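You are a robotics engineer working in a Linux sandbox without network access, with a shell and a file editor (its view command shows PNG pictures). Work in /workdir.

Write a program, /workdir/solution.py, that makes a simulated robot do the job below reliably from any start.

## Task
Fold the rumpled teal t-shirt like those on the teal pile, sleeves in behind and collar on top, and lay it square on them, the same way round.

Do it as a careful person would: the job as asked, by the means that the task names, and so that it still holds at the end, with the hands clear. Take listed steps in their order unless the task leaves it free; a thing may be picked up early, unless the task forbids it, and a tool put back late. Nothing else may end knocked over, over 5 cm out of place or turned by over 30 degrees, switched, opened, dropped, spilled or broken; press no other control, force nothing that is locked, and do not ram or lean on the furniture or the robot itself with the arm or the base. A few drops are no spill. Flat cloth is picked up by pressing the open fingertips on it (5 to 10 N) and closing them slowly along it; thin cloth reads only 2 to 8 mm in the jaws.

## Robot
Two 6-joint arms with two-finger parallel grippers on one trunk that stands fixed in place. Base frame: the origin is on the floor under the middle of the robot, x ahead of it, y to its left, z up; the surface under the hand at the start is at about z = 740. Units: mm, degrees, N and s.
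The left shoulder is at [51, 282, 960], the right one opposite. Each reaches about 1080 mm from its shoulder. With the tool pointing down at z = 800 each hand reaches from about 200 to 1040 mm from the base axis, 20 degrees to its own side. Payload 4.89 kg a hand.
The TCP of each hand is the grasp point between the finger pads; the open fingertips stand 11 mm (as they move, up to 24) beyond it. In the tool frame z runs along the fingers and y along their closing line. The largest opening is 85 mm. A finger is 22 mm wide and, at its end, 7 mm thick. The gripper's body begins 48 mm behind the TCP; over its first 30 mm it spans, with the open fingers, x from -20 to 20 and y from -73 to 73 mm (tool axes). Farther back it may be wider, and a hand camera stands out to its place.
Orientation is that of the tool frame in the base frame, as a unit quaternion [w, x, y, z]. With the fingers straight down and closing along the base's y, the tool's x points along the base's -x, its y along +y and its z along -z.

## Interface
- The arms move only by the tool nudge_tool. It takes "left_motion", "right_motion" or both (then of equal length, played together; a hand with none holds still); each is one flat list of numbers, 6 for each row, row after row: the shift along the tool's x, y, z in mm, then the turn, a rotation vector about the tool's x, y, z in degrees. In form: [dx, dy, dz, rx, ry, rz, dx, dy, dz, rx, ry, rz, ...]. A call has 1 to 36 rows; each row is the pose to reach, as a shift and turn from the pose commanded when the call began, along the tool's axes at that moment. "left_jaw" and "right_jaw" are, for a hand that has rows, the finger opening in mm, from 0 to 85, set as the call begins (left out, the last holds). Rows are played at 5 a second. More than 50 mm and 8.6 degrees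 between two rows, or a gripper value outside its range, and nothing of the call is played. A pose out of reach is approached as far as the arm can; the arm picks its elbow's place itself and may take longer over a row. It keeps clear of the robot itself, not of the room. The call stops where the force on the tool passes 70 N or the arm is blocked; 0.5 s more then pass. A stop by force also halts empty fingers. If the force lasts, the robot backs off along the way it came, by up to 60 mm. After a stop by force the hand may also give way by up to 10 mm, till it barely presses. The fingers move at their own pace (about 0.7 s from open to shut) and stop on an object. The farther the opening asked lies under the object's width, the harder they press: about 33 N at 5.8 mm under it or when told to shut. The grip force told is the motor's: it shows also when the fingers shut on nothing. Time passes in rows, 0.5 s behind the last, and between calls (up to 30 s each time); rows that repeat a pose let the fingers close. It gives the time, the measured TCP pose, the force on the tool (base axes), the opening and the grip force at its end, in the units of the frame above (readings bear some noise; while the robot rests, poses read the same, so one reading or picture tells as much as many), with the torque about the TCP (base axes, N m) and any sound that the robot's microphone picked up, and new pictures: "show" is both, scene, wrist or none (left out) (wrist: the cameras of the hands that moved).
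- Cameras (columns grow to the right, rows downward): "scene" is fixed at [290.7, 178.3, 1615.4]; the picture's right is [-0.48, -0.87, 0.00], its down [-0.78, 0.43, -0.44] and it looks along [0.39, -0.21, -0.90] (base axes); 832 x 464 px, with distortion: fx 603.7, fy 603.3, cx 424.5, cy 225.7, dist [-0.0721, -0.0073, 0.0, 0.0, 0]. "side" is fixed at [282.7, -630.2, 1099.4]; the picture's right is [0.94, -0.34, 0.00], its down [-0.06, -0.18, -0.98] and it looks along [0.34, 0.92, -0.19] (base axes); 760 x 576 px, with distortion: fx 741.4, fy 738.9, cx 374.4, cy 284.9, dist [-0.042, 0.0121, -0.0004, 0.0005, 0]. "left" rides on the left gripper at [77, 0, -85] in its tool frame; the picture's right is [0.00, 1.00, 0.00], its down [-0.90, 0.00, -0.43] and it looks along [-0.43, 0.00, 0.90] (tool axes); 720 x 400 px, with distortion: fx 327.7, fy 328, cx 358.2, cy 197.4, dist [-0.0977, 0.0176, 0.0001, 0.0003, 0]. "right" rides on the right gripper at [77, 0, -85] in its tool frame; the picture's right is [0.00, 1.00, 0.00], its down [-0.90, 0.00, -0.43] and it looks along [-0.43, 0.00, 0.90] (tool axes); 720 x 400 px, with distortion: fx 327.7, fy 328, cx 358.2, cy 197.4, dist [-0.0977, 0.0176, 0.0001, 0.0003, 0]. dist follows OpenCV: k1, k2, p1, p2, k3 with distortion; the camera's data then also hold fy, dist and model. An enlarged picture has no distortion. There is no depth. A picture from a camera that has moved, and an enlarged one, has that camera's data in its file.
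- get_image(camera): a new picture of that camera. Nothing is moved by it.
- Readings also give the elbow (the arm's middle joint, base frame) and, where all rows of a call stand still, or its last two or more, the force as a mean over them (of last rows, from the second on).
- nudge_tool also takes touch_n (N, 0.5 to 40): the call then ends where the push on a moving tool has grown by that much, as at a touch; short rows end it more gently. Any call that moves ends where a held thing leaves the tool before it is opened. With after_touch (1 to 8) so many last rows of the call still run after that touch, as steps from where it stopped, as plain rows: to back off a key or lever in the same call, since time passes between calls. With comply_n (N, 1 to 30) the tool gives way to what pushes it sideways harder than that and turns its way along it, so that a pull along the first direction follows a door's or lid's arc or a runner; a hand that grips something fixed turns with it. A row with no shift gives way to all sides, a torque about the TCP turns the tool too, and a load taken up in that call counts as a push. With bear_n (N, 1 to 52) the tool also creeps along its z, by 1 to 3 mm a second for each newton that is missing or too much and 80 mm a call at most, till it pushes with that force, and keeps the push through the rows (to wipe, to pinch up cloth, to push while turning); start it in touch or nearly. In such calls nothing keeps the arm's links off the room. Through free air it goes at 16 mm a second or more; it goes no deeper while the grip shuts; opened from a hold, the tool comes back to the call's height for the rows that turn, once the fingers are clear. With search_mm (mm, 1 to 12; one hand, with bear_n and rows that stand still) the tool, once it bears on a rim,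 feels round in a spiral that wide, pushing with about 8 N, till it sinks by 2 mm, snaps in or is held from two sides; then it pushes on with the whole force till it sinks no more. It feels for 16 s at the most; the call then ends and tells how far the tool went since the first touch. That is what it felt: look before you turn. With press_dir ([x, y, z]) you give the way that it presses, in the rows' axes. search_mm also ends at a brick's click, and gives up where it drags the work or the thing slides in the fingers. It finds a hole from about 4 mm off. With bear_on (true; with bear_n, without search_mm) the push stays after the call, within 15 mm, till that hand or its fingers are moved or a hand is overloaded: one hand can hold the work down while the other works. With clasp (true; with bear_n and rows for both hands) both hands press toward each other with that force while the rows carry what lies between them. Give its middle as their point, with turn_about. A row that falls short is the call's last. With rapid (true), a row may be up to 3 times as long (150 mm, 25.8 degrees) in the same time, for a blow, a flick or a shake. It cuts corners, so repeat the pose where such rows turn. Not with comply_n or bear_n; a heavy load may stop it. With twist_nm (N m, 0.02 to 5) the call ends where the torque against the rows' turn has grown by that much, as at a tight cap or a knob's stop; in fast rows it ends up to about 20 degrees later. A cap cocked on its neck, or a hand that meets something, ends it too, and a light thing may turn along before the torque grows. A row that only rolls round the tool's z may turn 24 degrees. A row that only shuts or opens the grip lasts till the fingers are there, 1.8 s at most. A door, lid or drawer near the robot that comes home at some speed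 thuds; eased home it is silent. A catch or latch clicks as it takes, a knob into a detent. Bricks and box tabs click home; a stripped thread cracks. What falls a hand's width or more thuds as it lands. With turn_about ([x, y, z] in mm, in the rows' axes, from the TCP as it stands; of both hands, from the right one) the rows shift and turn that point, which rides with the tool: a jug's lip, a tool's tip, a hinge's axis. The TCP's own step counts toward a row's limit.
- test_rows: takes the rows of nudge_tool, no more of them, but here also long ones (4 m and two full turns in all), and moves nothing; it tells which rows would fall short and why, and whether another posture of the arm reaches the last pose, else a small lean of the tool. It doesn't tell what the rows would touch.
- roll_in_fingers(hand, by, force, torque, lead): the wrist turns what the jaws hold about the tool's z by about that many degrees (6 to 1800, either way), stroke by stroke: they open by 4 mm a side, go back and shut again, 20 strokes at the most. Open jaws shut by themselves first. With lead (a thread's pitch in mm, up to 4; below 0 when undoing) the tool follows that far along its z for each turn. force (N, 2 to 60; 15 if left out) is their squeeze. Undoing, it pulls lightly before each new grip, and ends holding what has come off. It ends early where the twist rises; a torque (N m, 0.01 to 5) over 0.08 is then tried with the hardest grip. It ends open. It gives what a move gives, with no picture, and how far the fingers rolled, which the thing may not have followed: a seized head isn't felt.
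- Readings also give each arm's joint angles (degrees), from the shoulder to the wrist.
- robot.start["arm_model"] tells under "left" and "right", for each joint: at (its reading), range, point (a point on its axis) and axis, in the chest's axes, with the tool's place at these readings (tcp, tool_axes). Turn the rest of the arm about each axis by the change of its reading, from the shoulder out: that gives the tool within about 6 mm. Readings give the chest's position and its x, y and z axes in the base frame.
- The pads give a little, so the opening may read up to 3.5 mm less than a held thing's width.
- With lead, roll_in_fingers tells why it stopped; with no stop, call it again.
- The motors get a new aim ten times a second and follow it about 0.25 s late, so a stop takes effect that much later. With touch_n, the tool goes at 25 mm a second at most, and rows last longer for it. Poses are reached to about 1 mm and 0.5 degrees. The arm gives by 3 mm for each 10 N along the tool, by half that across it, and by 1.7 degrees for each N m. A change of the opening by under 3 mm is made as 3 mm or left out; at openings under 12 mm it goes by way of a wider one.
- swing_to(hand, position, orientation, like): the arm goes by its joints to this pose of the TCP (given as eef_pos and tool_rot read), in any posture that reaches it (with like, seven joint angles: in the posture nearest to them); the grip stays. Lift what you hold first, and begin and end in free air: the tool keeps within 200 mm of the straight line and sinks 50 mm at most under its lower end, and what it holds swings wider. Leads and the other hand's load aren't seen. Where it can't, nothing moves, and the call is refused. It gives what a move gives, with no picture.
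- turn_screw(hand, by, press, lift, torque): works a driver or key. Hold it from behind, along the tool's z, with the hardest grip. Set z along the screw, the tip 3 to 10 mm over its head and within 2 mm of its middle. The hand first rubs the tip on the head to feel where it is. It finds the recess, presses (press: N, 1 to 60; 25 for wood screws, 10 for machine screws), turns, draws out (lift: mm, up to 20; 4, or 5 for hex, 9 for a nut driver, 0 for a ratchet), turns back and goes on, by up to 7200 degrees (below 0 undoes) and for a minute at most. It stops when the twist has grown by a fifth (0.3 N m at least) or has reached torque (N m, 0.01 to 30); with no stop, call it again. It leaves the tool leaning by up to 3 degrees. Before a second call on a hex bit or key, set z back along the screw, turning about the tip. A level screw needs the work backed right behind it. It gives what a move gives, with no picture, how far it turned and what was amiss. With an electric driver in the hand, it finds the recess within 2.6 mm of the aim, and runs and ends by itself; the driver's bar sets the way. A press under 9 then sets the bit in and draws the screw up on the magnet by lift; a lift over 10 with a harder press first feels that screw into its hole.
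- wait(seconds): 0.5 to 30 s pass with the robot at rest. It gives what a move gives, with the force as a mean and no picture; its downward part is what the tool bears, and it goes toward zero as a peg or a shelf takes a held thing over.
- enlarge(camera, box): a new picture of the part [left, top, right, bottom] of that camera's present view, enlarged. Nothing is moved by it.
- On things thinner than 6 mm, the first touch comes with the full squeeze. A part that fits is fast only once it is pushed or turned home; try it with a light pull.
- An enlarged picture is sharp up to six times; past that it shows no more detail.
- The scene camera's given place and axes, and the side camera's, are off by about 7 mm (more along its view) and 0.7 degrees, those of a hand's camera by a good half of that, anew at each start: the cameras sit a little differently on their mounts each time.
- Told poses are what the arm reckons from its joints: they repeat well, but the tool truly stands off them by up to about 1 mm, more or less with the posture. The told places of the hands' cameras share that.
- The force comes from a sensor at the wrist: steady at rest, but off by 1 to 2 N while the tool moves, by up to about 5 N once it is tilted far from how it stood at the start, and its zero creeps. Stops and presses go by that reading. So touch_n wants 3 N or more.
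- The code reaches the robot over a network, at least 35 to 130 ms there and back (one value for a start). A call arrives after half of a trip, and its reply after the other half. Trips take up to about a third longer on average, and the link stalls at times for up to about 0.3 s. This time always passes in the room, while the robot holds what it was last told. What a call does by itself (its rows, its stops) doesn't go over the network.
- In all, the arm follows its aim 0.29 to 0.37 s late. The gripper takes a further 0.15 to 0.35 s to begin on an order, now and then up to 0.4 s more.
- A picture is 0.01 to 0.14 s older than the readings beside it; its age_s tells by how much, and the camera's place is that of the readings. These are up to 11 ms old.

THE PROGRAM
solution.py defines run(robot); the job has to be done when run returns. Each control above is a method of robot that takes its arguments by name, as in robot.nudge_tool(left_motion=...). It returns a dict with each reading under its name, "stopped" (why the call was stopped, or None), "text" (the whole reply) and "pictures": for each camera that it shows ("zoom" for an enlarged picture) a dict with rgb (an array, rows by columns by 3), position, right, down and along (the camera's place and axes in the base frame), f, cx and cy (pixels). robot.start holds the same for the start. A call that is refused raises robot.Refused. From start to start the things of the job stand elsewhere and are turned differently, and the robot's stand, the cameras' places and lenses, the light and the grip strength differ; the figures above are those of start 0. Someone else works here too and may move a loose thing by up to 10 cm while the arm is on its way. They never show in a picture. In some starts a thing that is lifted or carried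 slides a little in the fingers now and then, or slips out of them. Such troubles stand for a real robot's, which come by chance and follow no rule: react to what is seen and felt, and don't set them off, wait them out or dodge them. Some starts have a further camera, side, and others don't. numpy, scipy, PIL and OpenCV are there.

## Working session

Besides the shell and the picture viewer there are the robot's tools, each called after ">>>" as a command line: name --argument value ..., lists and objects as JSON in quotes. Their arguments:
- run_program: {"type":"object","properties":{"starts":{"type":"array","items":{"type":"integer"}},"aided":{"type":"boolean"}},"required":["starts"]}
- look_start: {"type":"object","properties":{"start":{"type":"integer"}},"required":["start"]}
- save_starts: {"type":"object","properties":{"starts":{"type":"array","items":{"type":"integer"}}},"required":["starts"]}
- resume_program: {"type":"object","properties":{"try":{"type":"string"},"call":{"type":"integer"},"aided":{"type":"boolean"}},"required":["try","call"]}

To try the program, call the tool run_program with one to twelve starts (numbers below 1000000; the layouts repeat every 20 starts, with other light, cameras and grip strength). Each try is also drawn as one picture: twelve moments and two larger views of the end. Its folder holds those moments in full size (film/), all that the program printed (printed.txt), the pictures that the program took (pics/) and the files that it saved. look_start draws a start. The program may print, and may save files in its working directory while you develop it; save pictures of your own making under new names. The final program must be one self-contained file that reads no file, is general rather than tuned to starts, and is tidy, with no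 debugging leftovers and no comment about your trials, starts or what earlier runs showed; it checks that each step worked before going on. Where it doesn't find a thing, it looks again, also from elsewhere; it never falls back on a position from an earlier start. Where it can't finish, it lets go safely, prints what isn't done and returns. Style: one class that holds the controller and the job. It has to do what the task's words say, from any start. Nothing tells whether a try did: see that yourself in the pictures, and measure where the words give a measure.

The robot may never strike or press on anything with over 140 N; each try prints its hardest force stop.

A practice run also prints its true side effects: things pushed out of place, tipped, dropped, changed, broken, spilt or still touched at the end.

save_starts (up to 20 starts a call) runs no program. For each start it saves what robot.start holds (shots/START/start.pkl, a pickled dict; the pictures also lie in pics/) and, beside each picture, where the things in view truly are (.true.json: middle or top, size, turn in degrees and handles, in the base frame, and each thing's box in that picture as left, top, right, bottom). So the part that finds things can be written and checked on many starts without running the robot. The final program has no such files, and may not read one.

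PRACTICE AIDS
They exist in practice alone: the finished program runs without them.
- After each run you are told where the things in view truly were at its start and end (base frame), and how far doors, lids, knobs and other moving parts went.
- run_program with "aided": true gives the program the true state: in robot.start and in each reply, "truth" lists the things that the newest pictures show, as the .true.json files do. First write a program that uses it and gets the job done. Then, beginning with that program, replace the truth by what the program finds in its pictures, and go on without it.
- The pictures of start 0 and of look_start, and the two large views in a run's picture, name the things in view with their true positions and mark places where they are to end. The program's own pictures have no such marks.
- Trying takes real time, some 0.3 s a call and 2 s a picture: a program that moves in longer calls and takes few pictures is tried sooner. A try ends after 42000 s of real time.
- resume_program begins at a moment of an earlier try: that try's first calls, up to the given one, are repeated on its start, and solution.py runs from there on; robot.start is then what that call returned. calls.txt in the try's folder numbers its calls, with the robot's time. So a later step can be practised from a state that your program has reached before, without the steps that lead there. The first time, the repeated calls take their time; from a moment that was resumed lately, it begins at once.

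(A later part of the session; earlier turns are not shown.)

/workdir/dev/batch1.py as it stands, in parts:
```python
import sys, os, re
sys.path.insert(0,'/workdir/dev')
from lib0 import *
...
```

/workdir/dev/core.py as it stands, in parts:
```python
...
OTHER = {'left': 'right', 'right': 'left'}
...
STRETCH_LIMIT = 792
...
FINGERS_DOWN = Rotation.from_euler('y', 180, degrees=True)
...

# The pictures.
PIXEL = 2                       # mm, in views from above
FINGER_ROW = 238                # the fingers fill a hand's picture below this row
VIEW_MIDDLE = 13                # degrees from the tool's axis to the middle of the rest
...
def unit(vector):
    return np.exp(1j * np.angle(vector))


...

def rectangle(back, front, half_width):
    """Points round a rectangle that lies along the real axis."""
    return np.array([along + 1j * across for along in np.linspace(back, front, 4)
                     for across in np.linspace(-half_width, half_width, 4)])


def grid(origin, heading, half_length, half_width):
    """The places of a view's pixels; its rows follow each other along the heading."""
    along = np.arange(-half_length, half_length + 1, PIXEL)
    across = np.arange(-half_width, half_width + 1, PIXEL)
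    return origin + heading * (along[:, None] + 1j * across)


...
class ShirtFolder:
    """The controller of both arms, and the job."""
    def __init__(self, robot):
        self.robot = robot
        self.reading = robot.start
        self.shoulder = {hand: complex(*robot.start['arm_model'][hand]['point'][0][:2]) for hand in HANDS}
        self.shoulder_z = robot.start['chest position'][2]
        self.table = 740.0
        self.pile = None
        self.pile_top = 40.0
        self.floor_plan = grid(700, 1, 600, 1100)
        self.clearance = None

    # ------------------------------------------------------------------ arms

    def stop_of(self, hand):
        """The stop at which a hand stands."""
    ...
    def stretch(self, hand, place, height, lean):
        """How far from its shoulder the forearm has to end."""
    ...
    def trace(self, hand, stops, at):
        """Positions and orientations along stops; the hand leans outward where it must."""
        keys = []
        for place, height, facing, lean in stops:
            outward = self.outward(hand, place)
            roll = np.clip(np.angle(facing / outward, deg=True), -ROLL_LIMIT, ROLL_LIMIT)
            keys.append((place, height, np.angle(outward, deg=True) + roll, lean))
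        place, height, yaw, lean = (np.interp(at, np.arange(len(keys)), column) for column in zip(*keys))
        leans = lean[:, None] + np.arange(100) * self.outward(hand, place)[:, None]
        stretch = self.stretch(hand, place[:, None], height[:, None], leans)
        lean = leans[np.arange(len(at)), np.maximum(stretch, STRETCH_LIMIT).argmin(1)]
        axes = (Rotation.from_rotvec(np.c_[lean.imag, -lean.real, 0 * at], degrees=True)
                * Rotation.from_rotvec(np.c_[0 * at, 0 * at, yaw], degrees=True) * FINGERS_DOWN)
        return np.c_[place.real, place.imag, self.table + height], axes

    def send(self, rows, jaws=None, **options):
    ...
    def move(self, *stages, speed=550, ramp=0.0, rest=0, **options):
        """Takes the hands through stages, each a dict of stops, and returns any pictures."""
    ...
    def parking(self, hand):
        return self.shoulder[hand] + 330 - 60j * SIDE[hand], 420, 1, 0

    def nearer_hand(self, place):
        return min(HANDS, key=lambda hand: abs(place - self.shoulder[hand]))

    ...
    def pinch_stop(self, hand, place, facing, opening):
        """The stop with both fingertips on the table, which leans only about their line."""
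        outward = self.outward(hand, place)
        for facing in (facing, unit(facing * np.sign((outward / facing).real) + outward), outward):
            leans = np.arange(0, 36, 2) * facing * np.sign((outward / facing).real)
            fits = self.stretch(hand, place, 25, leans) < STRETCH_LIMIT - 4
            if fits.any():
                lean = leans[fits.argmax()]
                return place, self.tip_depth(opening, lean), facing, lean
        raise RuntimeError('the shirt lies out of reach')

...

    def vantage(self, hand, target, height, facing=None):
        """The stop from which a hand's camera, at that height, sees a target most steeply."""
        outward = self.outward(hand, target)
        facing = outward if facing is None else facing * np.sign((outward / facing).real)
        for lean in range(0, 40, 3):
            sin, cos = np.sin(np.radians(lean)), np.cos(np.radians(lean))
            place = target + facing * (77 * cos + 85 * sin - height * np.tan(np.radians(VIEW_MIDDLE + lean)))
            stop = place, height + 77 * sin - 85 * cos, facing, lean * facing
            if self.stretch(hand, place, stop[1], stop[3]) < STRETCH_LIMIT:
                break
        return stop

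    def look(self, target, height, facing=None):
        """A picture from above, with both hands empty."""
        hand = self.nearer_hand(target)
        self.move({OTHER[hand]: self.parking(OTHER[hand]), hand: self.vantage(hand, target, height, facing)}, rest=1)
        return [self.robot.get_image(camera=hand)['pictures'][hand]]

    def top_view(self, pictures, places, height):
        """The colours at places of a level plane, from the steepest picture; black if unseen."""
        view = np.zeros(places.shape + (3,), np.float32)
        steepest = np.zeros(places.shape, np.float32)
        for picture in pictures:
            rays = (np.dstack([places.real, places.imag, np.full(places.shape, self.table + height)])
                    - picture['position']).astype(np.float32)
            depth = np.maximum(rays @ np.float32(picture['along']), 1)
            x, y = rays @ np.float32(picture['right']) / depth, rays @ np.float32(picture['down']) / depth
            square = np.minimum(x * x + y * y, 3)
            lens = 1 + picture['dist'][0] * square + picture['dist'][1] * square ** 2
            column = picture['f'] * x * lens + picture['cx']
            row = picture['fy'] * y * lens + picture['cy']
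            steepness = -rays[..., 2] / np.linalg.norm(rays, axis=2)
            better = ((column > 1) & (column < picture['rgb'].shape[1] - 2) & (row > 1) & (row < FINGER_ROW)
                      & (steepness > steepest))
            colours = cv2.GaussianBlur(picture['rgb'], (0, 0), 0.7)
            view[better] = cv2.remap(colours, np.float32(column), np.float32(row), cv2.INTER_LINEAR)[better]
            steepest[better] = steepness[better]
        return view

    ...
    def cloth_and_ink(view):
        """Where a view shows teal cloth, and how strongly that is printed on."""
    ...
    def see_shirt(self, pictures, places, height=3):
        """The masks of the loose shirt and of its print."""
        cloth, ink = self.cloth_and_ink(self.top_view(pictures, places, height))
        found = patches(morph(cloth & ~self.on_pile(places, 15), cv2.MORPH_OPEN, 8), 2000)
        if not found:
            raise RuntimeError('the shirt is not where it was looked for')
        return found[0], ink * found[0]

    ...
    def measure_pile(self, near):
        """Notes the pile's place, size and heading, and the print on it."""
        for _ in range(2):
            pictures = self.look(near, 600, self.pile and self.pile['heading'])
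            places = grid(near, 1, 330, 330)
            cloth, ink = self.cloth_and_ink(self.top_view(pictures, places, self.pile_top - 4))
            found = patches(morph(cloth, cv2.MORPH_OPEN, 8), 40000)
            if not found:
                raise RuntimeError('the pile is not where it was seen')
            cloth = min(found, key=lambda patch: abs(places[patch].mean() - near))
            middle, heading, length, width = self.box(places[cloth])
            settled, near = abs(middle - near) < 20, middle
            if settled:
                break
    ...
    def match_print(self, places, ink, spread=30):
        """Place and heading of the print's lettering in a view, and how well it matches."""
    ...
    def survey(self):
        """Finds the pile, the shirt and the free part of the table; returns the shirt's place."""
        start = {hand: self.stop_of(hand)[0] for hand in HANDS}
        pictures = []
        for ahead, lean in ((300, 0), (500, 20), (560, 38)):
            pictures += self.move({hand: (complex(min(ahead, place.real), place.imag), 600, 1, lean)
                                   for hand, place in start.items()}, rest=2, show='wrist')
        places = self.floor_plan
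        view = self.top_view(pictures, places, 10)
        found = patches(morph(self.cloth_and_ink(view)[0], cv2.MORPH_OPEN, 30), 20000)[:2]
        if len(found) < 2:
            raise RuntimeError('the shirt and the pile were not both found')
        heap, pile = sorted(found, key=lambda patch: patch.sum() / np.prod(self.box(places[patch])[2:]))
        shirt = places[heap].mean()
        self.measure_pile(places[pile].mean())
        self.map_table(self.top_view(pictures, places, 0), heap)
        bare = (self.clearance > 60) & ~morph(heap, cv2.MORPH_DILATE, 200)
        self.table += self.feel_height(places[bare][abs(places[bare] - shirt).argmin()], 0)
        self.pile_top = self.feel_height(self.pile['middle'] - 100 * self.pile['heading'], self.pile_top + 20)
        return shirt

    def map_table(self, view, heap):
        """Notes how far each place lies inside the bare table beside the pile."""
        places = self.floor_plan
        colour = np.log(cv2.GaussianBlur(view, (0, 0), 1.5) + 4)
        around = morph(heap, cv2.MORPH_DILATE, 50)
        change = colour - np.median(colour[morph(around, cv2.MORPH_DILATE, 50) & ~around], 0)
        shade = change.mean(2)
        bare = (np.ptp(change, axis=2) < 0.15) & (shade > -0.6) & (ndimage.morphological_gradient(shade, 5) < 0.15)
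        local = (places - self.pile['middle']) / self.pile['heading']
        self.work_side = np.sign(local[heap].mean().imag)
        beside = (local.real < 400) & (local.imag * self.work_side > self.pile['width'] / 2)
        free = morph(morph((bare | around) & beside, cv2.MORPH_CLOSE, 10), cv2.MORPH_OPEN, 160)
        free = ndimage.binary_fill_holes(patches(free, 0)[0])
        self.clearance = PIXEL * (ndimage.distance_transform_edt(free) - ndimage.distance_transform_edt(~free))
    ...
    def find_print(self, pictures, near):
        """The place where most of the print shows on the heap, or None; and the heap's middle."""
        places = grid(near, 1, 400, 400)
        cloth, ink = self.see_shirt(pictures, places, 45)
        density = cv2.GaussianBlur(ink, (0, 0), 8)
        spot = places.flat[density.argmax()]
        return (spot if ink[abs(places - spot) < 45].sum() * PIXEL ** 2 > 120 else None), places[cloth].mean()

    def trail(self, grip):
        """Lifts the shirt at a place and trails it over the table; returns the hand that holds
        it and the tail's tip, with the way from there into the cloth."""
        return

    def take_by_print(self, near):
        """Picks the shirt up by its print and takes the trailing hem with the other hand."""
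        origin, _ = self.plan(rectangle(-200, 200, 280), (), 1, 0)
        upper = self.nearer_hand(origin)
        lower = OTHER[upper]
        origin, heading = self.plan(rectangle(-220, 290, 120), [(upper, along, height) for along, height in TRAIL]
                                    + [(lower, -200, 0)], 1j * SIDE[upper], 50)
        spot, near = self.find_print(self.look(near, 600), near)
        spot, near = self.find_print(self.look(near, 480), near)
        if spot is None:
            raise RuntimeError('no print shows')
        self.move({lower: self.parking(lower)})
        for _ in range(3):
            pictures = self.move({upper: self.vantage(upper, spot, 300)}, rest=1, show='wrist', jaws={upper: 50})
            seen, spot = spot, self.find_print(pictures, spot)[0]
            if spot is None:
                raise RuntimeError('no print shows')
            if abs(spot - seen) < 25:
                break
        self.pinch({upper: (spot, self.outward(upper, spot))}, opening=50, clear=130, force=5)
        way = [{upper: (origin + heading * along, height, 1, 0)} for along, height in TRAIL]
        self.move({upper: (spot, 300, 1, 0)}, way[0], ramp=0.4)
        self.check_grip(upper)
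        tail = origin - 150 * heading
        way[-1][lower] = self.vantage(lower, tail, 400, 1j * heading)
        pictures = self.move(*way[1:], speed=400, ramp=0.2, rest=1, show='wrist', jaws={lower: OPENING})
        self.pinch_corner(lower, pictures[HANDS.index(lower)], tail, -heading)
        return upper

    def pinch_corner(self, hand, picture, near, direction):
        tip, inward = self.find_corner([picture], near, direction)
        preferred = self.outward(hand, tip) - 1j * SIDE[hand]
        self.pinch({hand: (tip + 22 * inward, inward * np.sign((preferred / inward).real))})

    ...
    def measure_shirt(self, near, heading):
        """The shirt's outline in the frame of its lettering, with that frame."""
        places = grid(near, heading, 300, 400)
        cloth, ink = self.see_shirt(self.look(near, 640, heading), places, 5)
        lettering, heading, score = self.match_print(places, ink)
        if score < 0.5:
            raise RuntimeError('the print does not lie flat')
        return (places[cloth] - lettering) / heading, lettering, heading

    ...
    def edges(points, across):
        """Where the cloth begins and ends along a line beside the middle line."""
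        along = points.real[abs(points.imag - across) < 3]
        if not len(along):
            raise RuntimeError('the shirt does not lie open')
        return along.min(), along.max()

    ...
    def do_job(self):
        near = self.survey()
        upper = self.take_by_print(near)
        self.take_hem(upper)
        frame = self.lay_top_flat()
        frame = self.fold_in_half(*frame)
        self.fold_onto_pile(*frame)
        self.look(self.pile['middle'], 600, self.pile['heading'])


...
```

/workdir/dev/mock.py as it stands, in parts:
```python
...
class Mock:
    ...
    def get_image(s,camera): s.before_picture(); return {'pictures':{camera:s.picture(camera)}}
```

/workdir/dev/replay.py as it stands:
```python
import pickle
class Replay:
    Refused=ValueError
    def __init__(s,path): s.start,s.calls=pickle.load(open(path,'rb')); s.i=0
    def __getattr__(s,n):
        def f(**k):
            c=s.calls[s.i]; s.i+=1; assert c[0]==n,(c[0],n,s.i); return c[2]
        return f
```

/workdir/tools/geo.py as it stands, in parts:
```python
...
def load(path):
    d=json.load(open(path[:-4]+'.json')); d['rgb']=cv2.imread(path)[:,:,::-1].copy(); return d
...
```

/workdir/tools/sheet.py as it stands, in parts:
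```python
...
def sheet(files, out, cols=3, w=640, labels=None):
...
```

View /workdir/view/a.png

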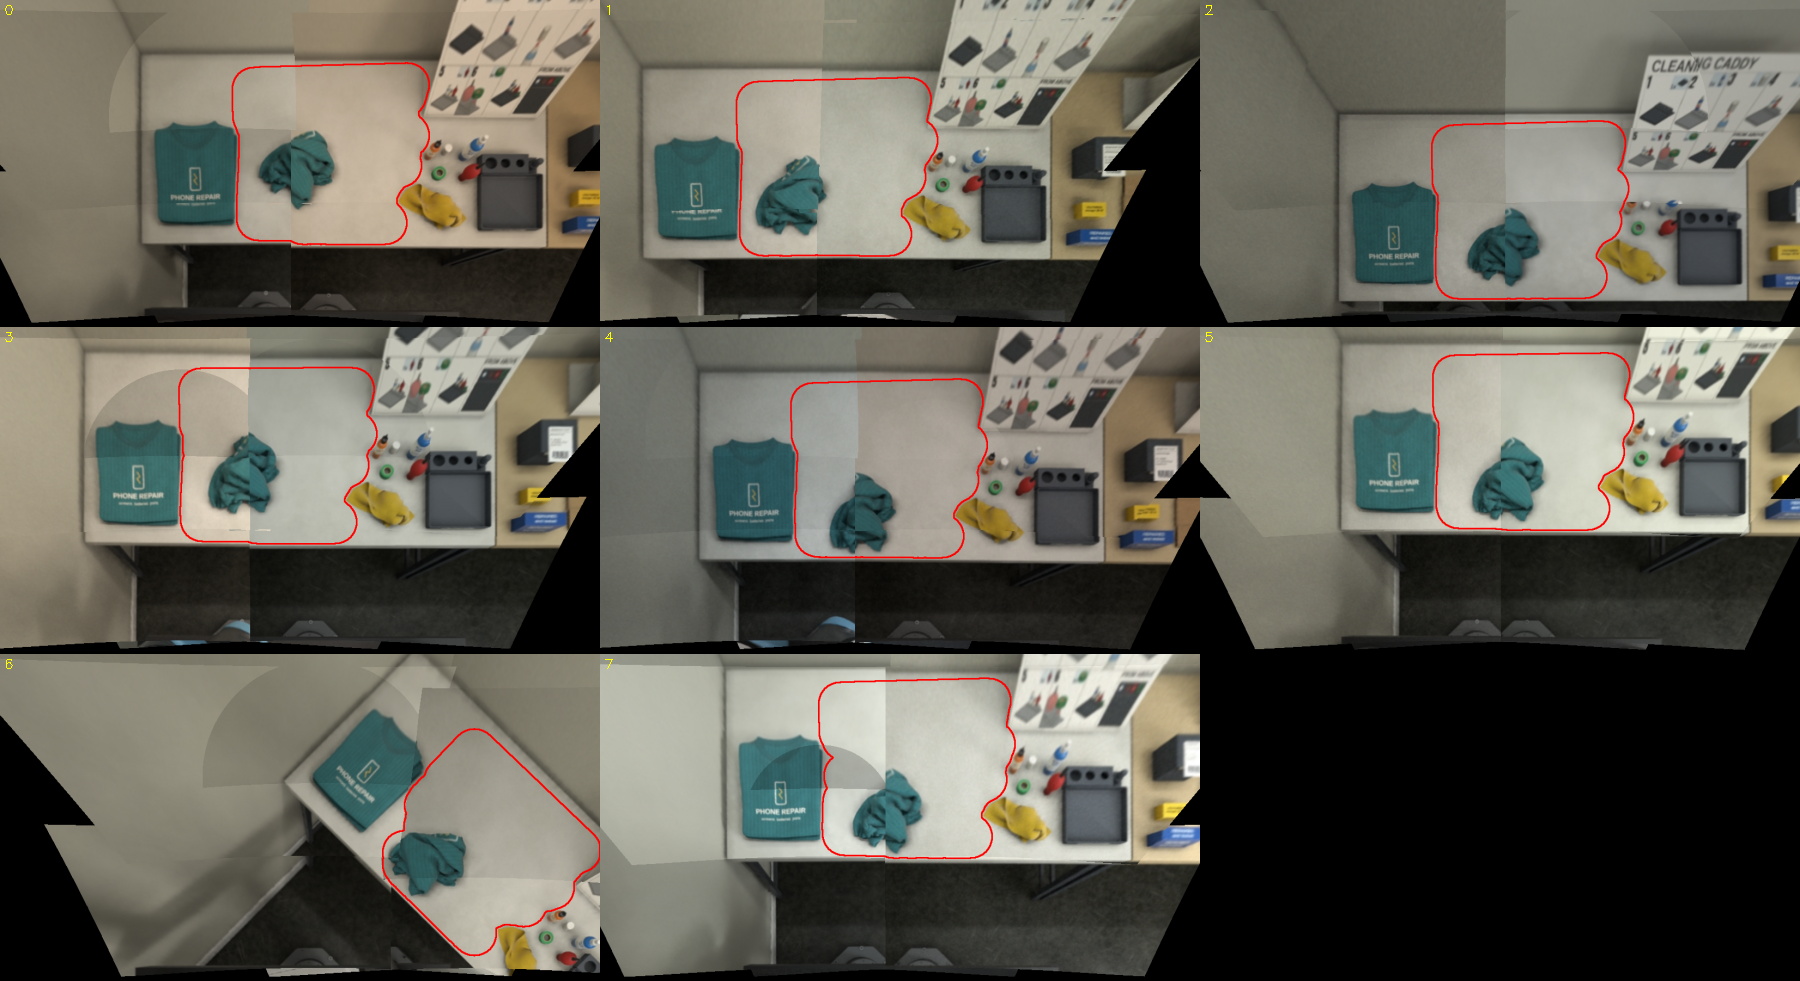

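View /workdir/view/b.png

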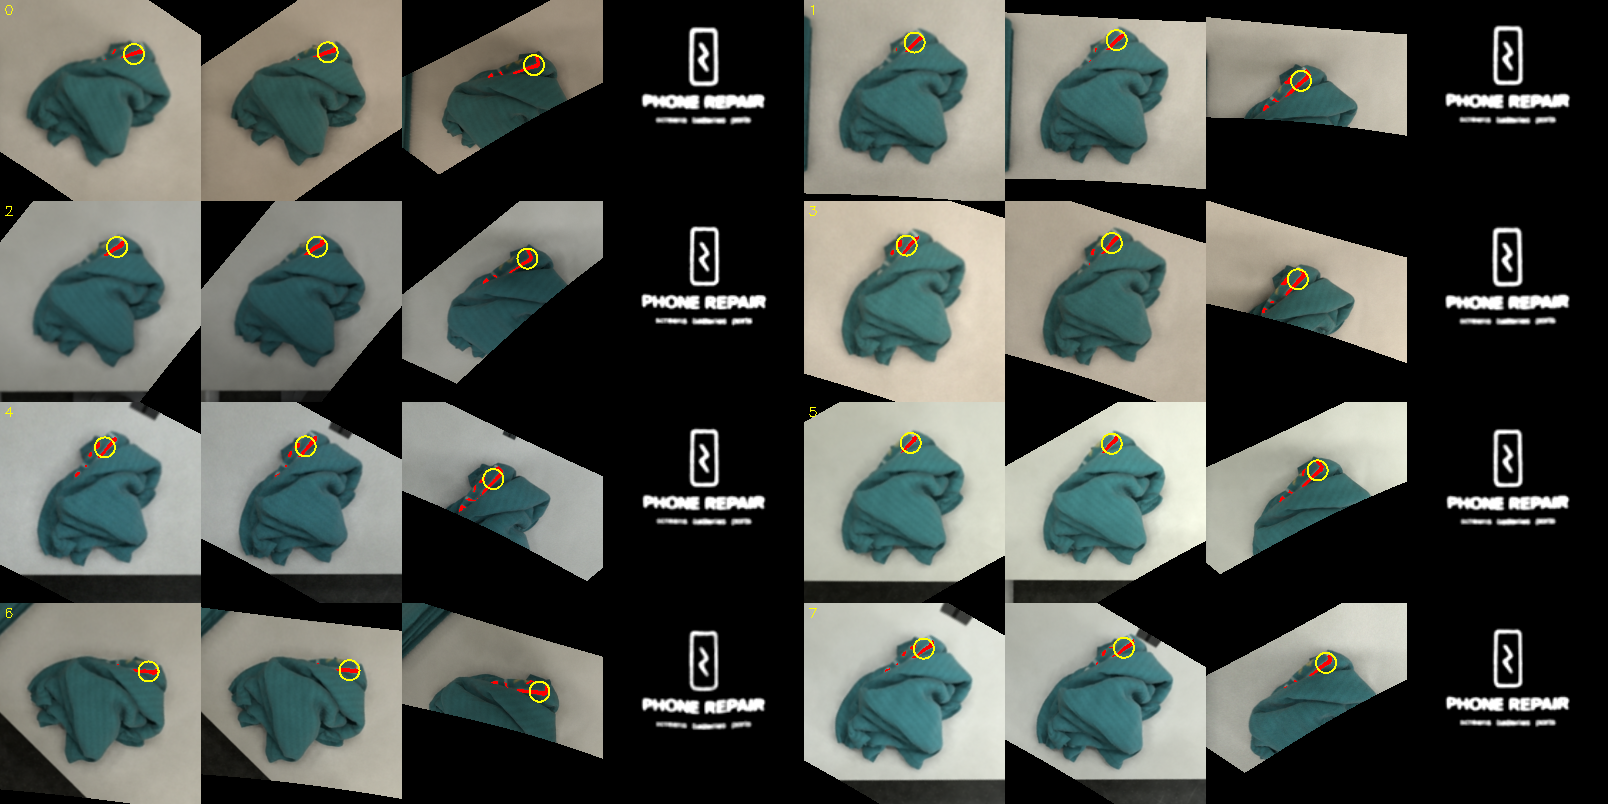

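```bash
cd /workdir; python3 - <<'E'
import re
s=open('dev/core.py').read()
s=s.replace('''        axes = (Rotation.from_rotvec(np.c_[lean.imag, -lean.real, 0 * at], degrees=True)
                * Rotation.from_rotvec(np.c_[0 * at, 0 * at, yaw], degrees=True) * FINGERS_DOWN)
        return np.c_[place.real, place.imag, self.table + height], axes
''','''        return np.c_[place.real, place.imag, self.table + height], tool_axes(yaw, lean)
''')
s=s.replace('''def rectangle(''','''def tool_axes(yaw, lean):
    """The orientation of a hand that is turned by yaw degrees and then leant."""
    return (Rotation.from_rotvec(np.stack([lean.imag, -lean.real, 0 * yaw], -1), degrees=True)
            * Rotation.from_rotvec(np.stack([0 * yaw, 0 * yaw, yaw], -1), degrees=True) * FINGERS_DOWN)


def along(direction, wanted):
    """A direction or its opposite, whichever lies nearer to the one wanted."""
    return direction if (wanted / direction).real >= 0 else -direction


def rectangle(''',1)
a=s.index('    def vantage('); b=s.index('    def top_view(')
s=s[:a]+'''    def vantage(self, hand, target, height, facing=None):
        """The stop from which a hand's camera, at that height, sees a target most steeply."""
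        outward = self.outward(hand, target)
        facing = outward if facing is None else facing
        for lean in np.arange(0, 43, 3) * outward:
            axes = tool_axes(np.angle(facing, deg=True), lean)
            sight = axes.apply([-np.tan(np.radians(VIEW_MIDDLE)), 0, 1])
            x, y, above = sight * height / sight[2] - axes.apply(CAMERA)
            stop = target + complex(x, y), above, facing, lean
            if self.stretch(hand, stop[0], above, lean) < STRETCH_LIMIT:
                break
        return stop

    def look(self, target, facing=None, height=620):
        """A picture from above, by the hand nearest the pile, with both hands empty."""
        stop = self.vantage(self.eye, target, height, facing)
        self.move({self.eye: stop, OTHER[self.eye]: self.parking(OTHER[self.eye])}, rest=2)
        picture = dict(self.robot.get_image(camera=self.eye)['pictures'][self.eye])
        error = self.eye_error * stop[2]
        picture['position'] = np.subtract(picture['position'], [error.real, error.imag, 0])
        return [picture]

'''+s[b:]
s=s.replace('''FINGER_ROW = 238 ''','''CAMERA = (77, 0, -85)           # in the tool frame
FINGER_ROW = 234 ''')
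s=s.replace('''        self.clearance = None
''','''        self.clearance = None
        self.work_side = None
        self.eye = None
        self.eye_error = 0
''')
s=s.replace("pictures = self.look(near, 600, self.pile and self.pile['heading'])","pictures = self.look(near, self.pile and self.pile['heading'])")
s=s.replace("self.pile_top - 4))","self.pile_top - 10))")
s=s.replace('''        self.measure_pile(places[pile].mean())
''','''        self.eye = self.nearer_hand(places[pile].mean())
        self.measure_pile(places[pile].mean())
''')
s=s.replace('''self.pile_top + 20)
        return shirt
''','''self.pile_top + 20)
        self.adjust_eye()
        return shirt

    def adjust_eye(self):
        """Finds how far the camera's pictures lie off, from two views of the pile's print."""
        self.measure_pile(self.pile['middle'])
        heading = self.pile['heading']
        sideways = -1j * self.work_side * heading
        places = grid(self.pile['lettering'], heading, 160, 160)
        ink = self.cloth_and_ink(self.top_view(self.look(self.pile['middle'], sideways), places, self.pile_top))[1]
        lettering, _, score = self.match_print(places, ink, spread=3)
        if score > 0.7:
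            self.eye_error = (lettering - self.pile['lettering']) / (sideways - heading)
            self.pile['middle'] -= self.eye_error * heading
''')
s=s.replace('''        spot, near = self.find_print(self.look(near, 600), near)
        spot, near = self.find_print(self.look(near, 480), near)
''','''        spot, near = self.find_print(self.look(near), near)
''')
s=s.replace("self.vantage(lower, tail, 400, 1j * heading)","self.vantage(lower, tail, 400, along(1j * heading, 1))")
s=s.replace("self.look(near, 640, heading)","self.look(near, along(heading, self.outward(self.eye, near)))")
s=s.replace("self.look(self.pile['middle'], 600, self.pile['heading'])","self.look(self.pile['middle'], self.pile['heading'])")
s=s.replace("inward * np.sign((preferred / inward).real)","along(inward, preferred)")
s=s.replace("unit(facing * np.sign((outward / facing).real) + outward)","unit(along(facing, outward) + outward)")
s=s.replace("np.arange(0, 36, 2) * facing * np.sign((outward / facing).real)","np.arange(0, 36, 2) * along(facing, outward)")
s=s.replace("def along(direction, wanted)","def toward(direction, wanted)")
s=re.sub(r'(?<![\w.])along\((?=[a-z1])','toward(',s)
a=s.index('    def trail('); b=s.index('    def take_by_print(')
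s=s[:a]+s[b:]
open('dev/core.py','w').write(s)
E
cat > /tmp/m.py <<'E'
import sys,glob; sys.path[:0]=['/workdir/dev','/workdir/tools']
from replay import *; from core import *; from sheet import sheet; import geo,core,time
r=Replay('runs/007_start40/calls.pkl'); f=ShirtFolder(r); f.pile_top=38
pic=[c[2]['pictures']['left'] for c in r.calls if c[0]=='get_image' and 'left' in c[2]['pictures']][1]
f.look=lambda *a:[pic]; f.measure_pile(650+386j); print({k:np.round(v,1) for k,v in f.pile.items() if k!='stamp'})
ims=[]
for k in (20,25,29):
    fs=sorted(glob.glob(f'runs/004_start{k}/pics/*_left.png'))[-2:]+sorted(glob.glob(f'runs/004_start{k}/pics/*_right.png'))[-2:]
    pics=[geo.load(x) for x in fs]; print([ (x[-13:],np.round(p['position'])) for x,p in zip(fs,pics)])
    core.FINGER_ROW=390 if k!=29 else 234
    pl=grid(780-60j,1,400,400)
    for p in ([pics[0]],[pics[2]]):
      try:
        v=np.uint8(f.top_view(p,pl,4)); cloth,ink=f.see_shirt(p,pl,4); t=time.time(); L,h,sc=f.match_print(pl,ink); print(k,np.round(L),np.angle(h,deg=True),sc,time.time()-t)
        pts=(pl[cloth]-L)/h; print([ (b,np.round(f.edges(pts,b))) for b in (-190,-80,0,80,190)])
        st=(f.pile['stamp']>.5); q=L+h*grid(0,1,140,140)[st]; ij=np.int32(np.c_[(q-pl[0,0]).real,(q-pl[0,0]).imag]/2+.5); v[ij[:,0].clip(0,400),ij[:,1].clip(0,400),0]=255
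      except RuntimeError as e: print(e)
      ims.append(v[::-1,::-1,::-1].copy())
sheet(ims,'view/a.png',3,600)
E
python3 /tmp/m.py
```

```text
{'middle': np.complex128(653+380j), 'heading': np.complex128(1+0j), 'length': np.float64(354.0), 'width': np.float64(280.0), 'lettering': np.complex128(566+378.9j)}
[('/023_left.png', array([ 527.,  149., 1236.])), ('/024_left.png', array([ 472.,  380., 1236.])), ('023_right.png', array([ 525., -250., 1238.])), ('024_right.png', array([ 422., -500., 1235.]))]
20 (892-64j) -2.0 0.39412162 0.0990595817565918
[(-190, array([-350.,  143.])), (-80, array([-347.,   63.])), (0, array([-342.,  -44.])), (80, array([-333.,  137.])), (190, array([-323.,  133.]))]
20 (914-10j) -4.0 0.39330283 0.0965576171875
[(-190, array([-352.,  158.])), (-80, array([-351.,  146.])), (0, array([-347.,   32.])), (80, array([-343.,  131.])), (190, array([ -5., 123.]))]
[('/023_left.png', array([ 524.,  150., 1235.])), ('/024_left.png', array([ 472.,  379., 1236.])), ('023_right.png', array([ 523., -246., 1234.])), ('024_right.png', array([ 425., -500., 1237.]))]
25 (898-32j) -17.5 0.40678686 0.10064148902893066
[(-190, array([-366.,  178.])), (-80, array([-388.,  139.])), (0, array([-403.,  -56.])), (80, array([-417.,  158.])), (190, array([-170.,   71.]))]
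25 (888+30j) -7.0 0.39322358 0.09745645523071289
[(-190, array([-384.,  183.])), (-80, array([-383.,   -8.])), (0, array([-383.,   78.])), (80, array([-381.,  136.])), (190, array([31., 87.]))]
[('/019_left.png', array([ 492.,  255., 1418.])), ('/021_left.png', array([849., 271., 935.])), ('019_right.png', array([ 503., -381., 1432.])), ('021_right.png', array([ 850., -388.,  935.]))]
29 (380-460j) 32.0 0.0 0.09638643264770508
[(-190, array([463., 826.])), (-80, array([423., 893.])), (0, array([400., 829.])), (80, array([459., 773.])), (190, array([544., 698.]))]
29 (672+168j) -3.0000000000000004 0.36884075 0.09570169448852539
[(-190, array([ -4., 519.])), (-80, array([-18., 513.])), (0, array([-26., 509.])), (80, array([174., 505.])), (190, array([283., 499.]))]
```

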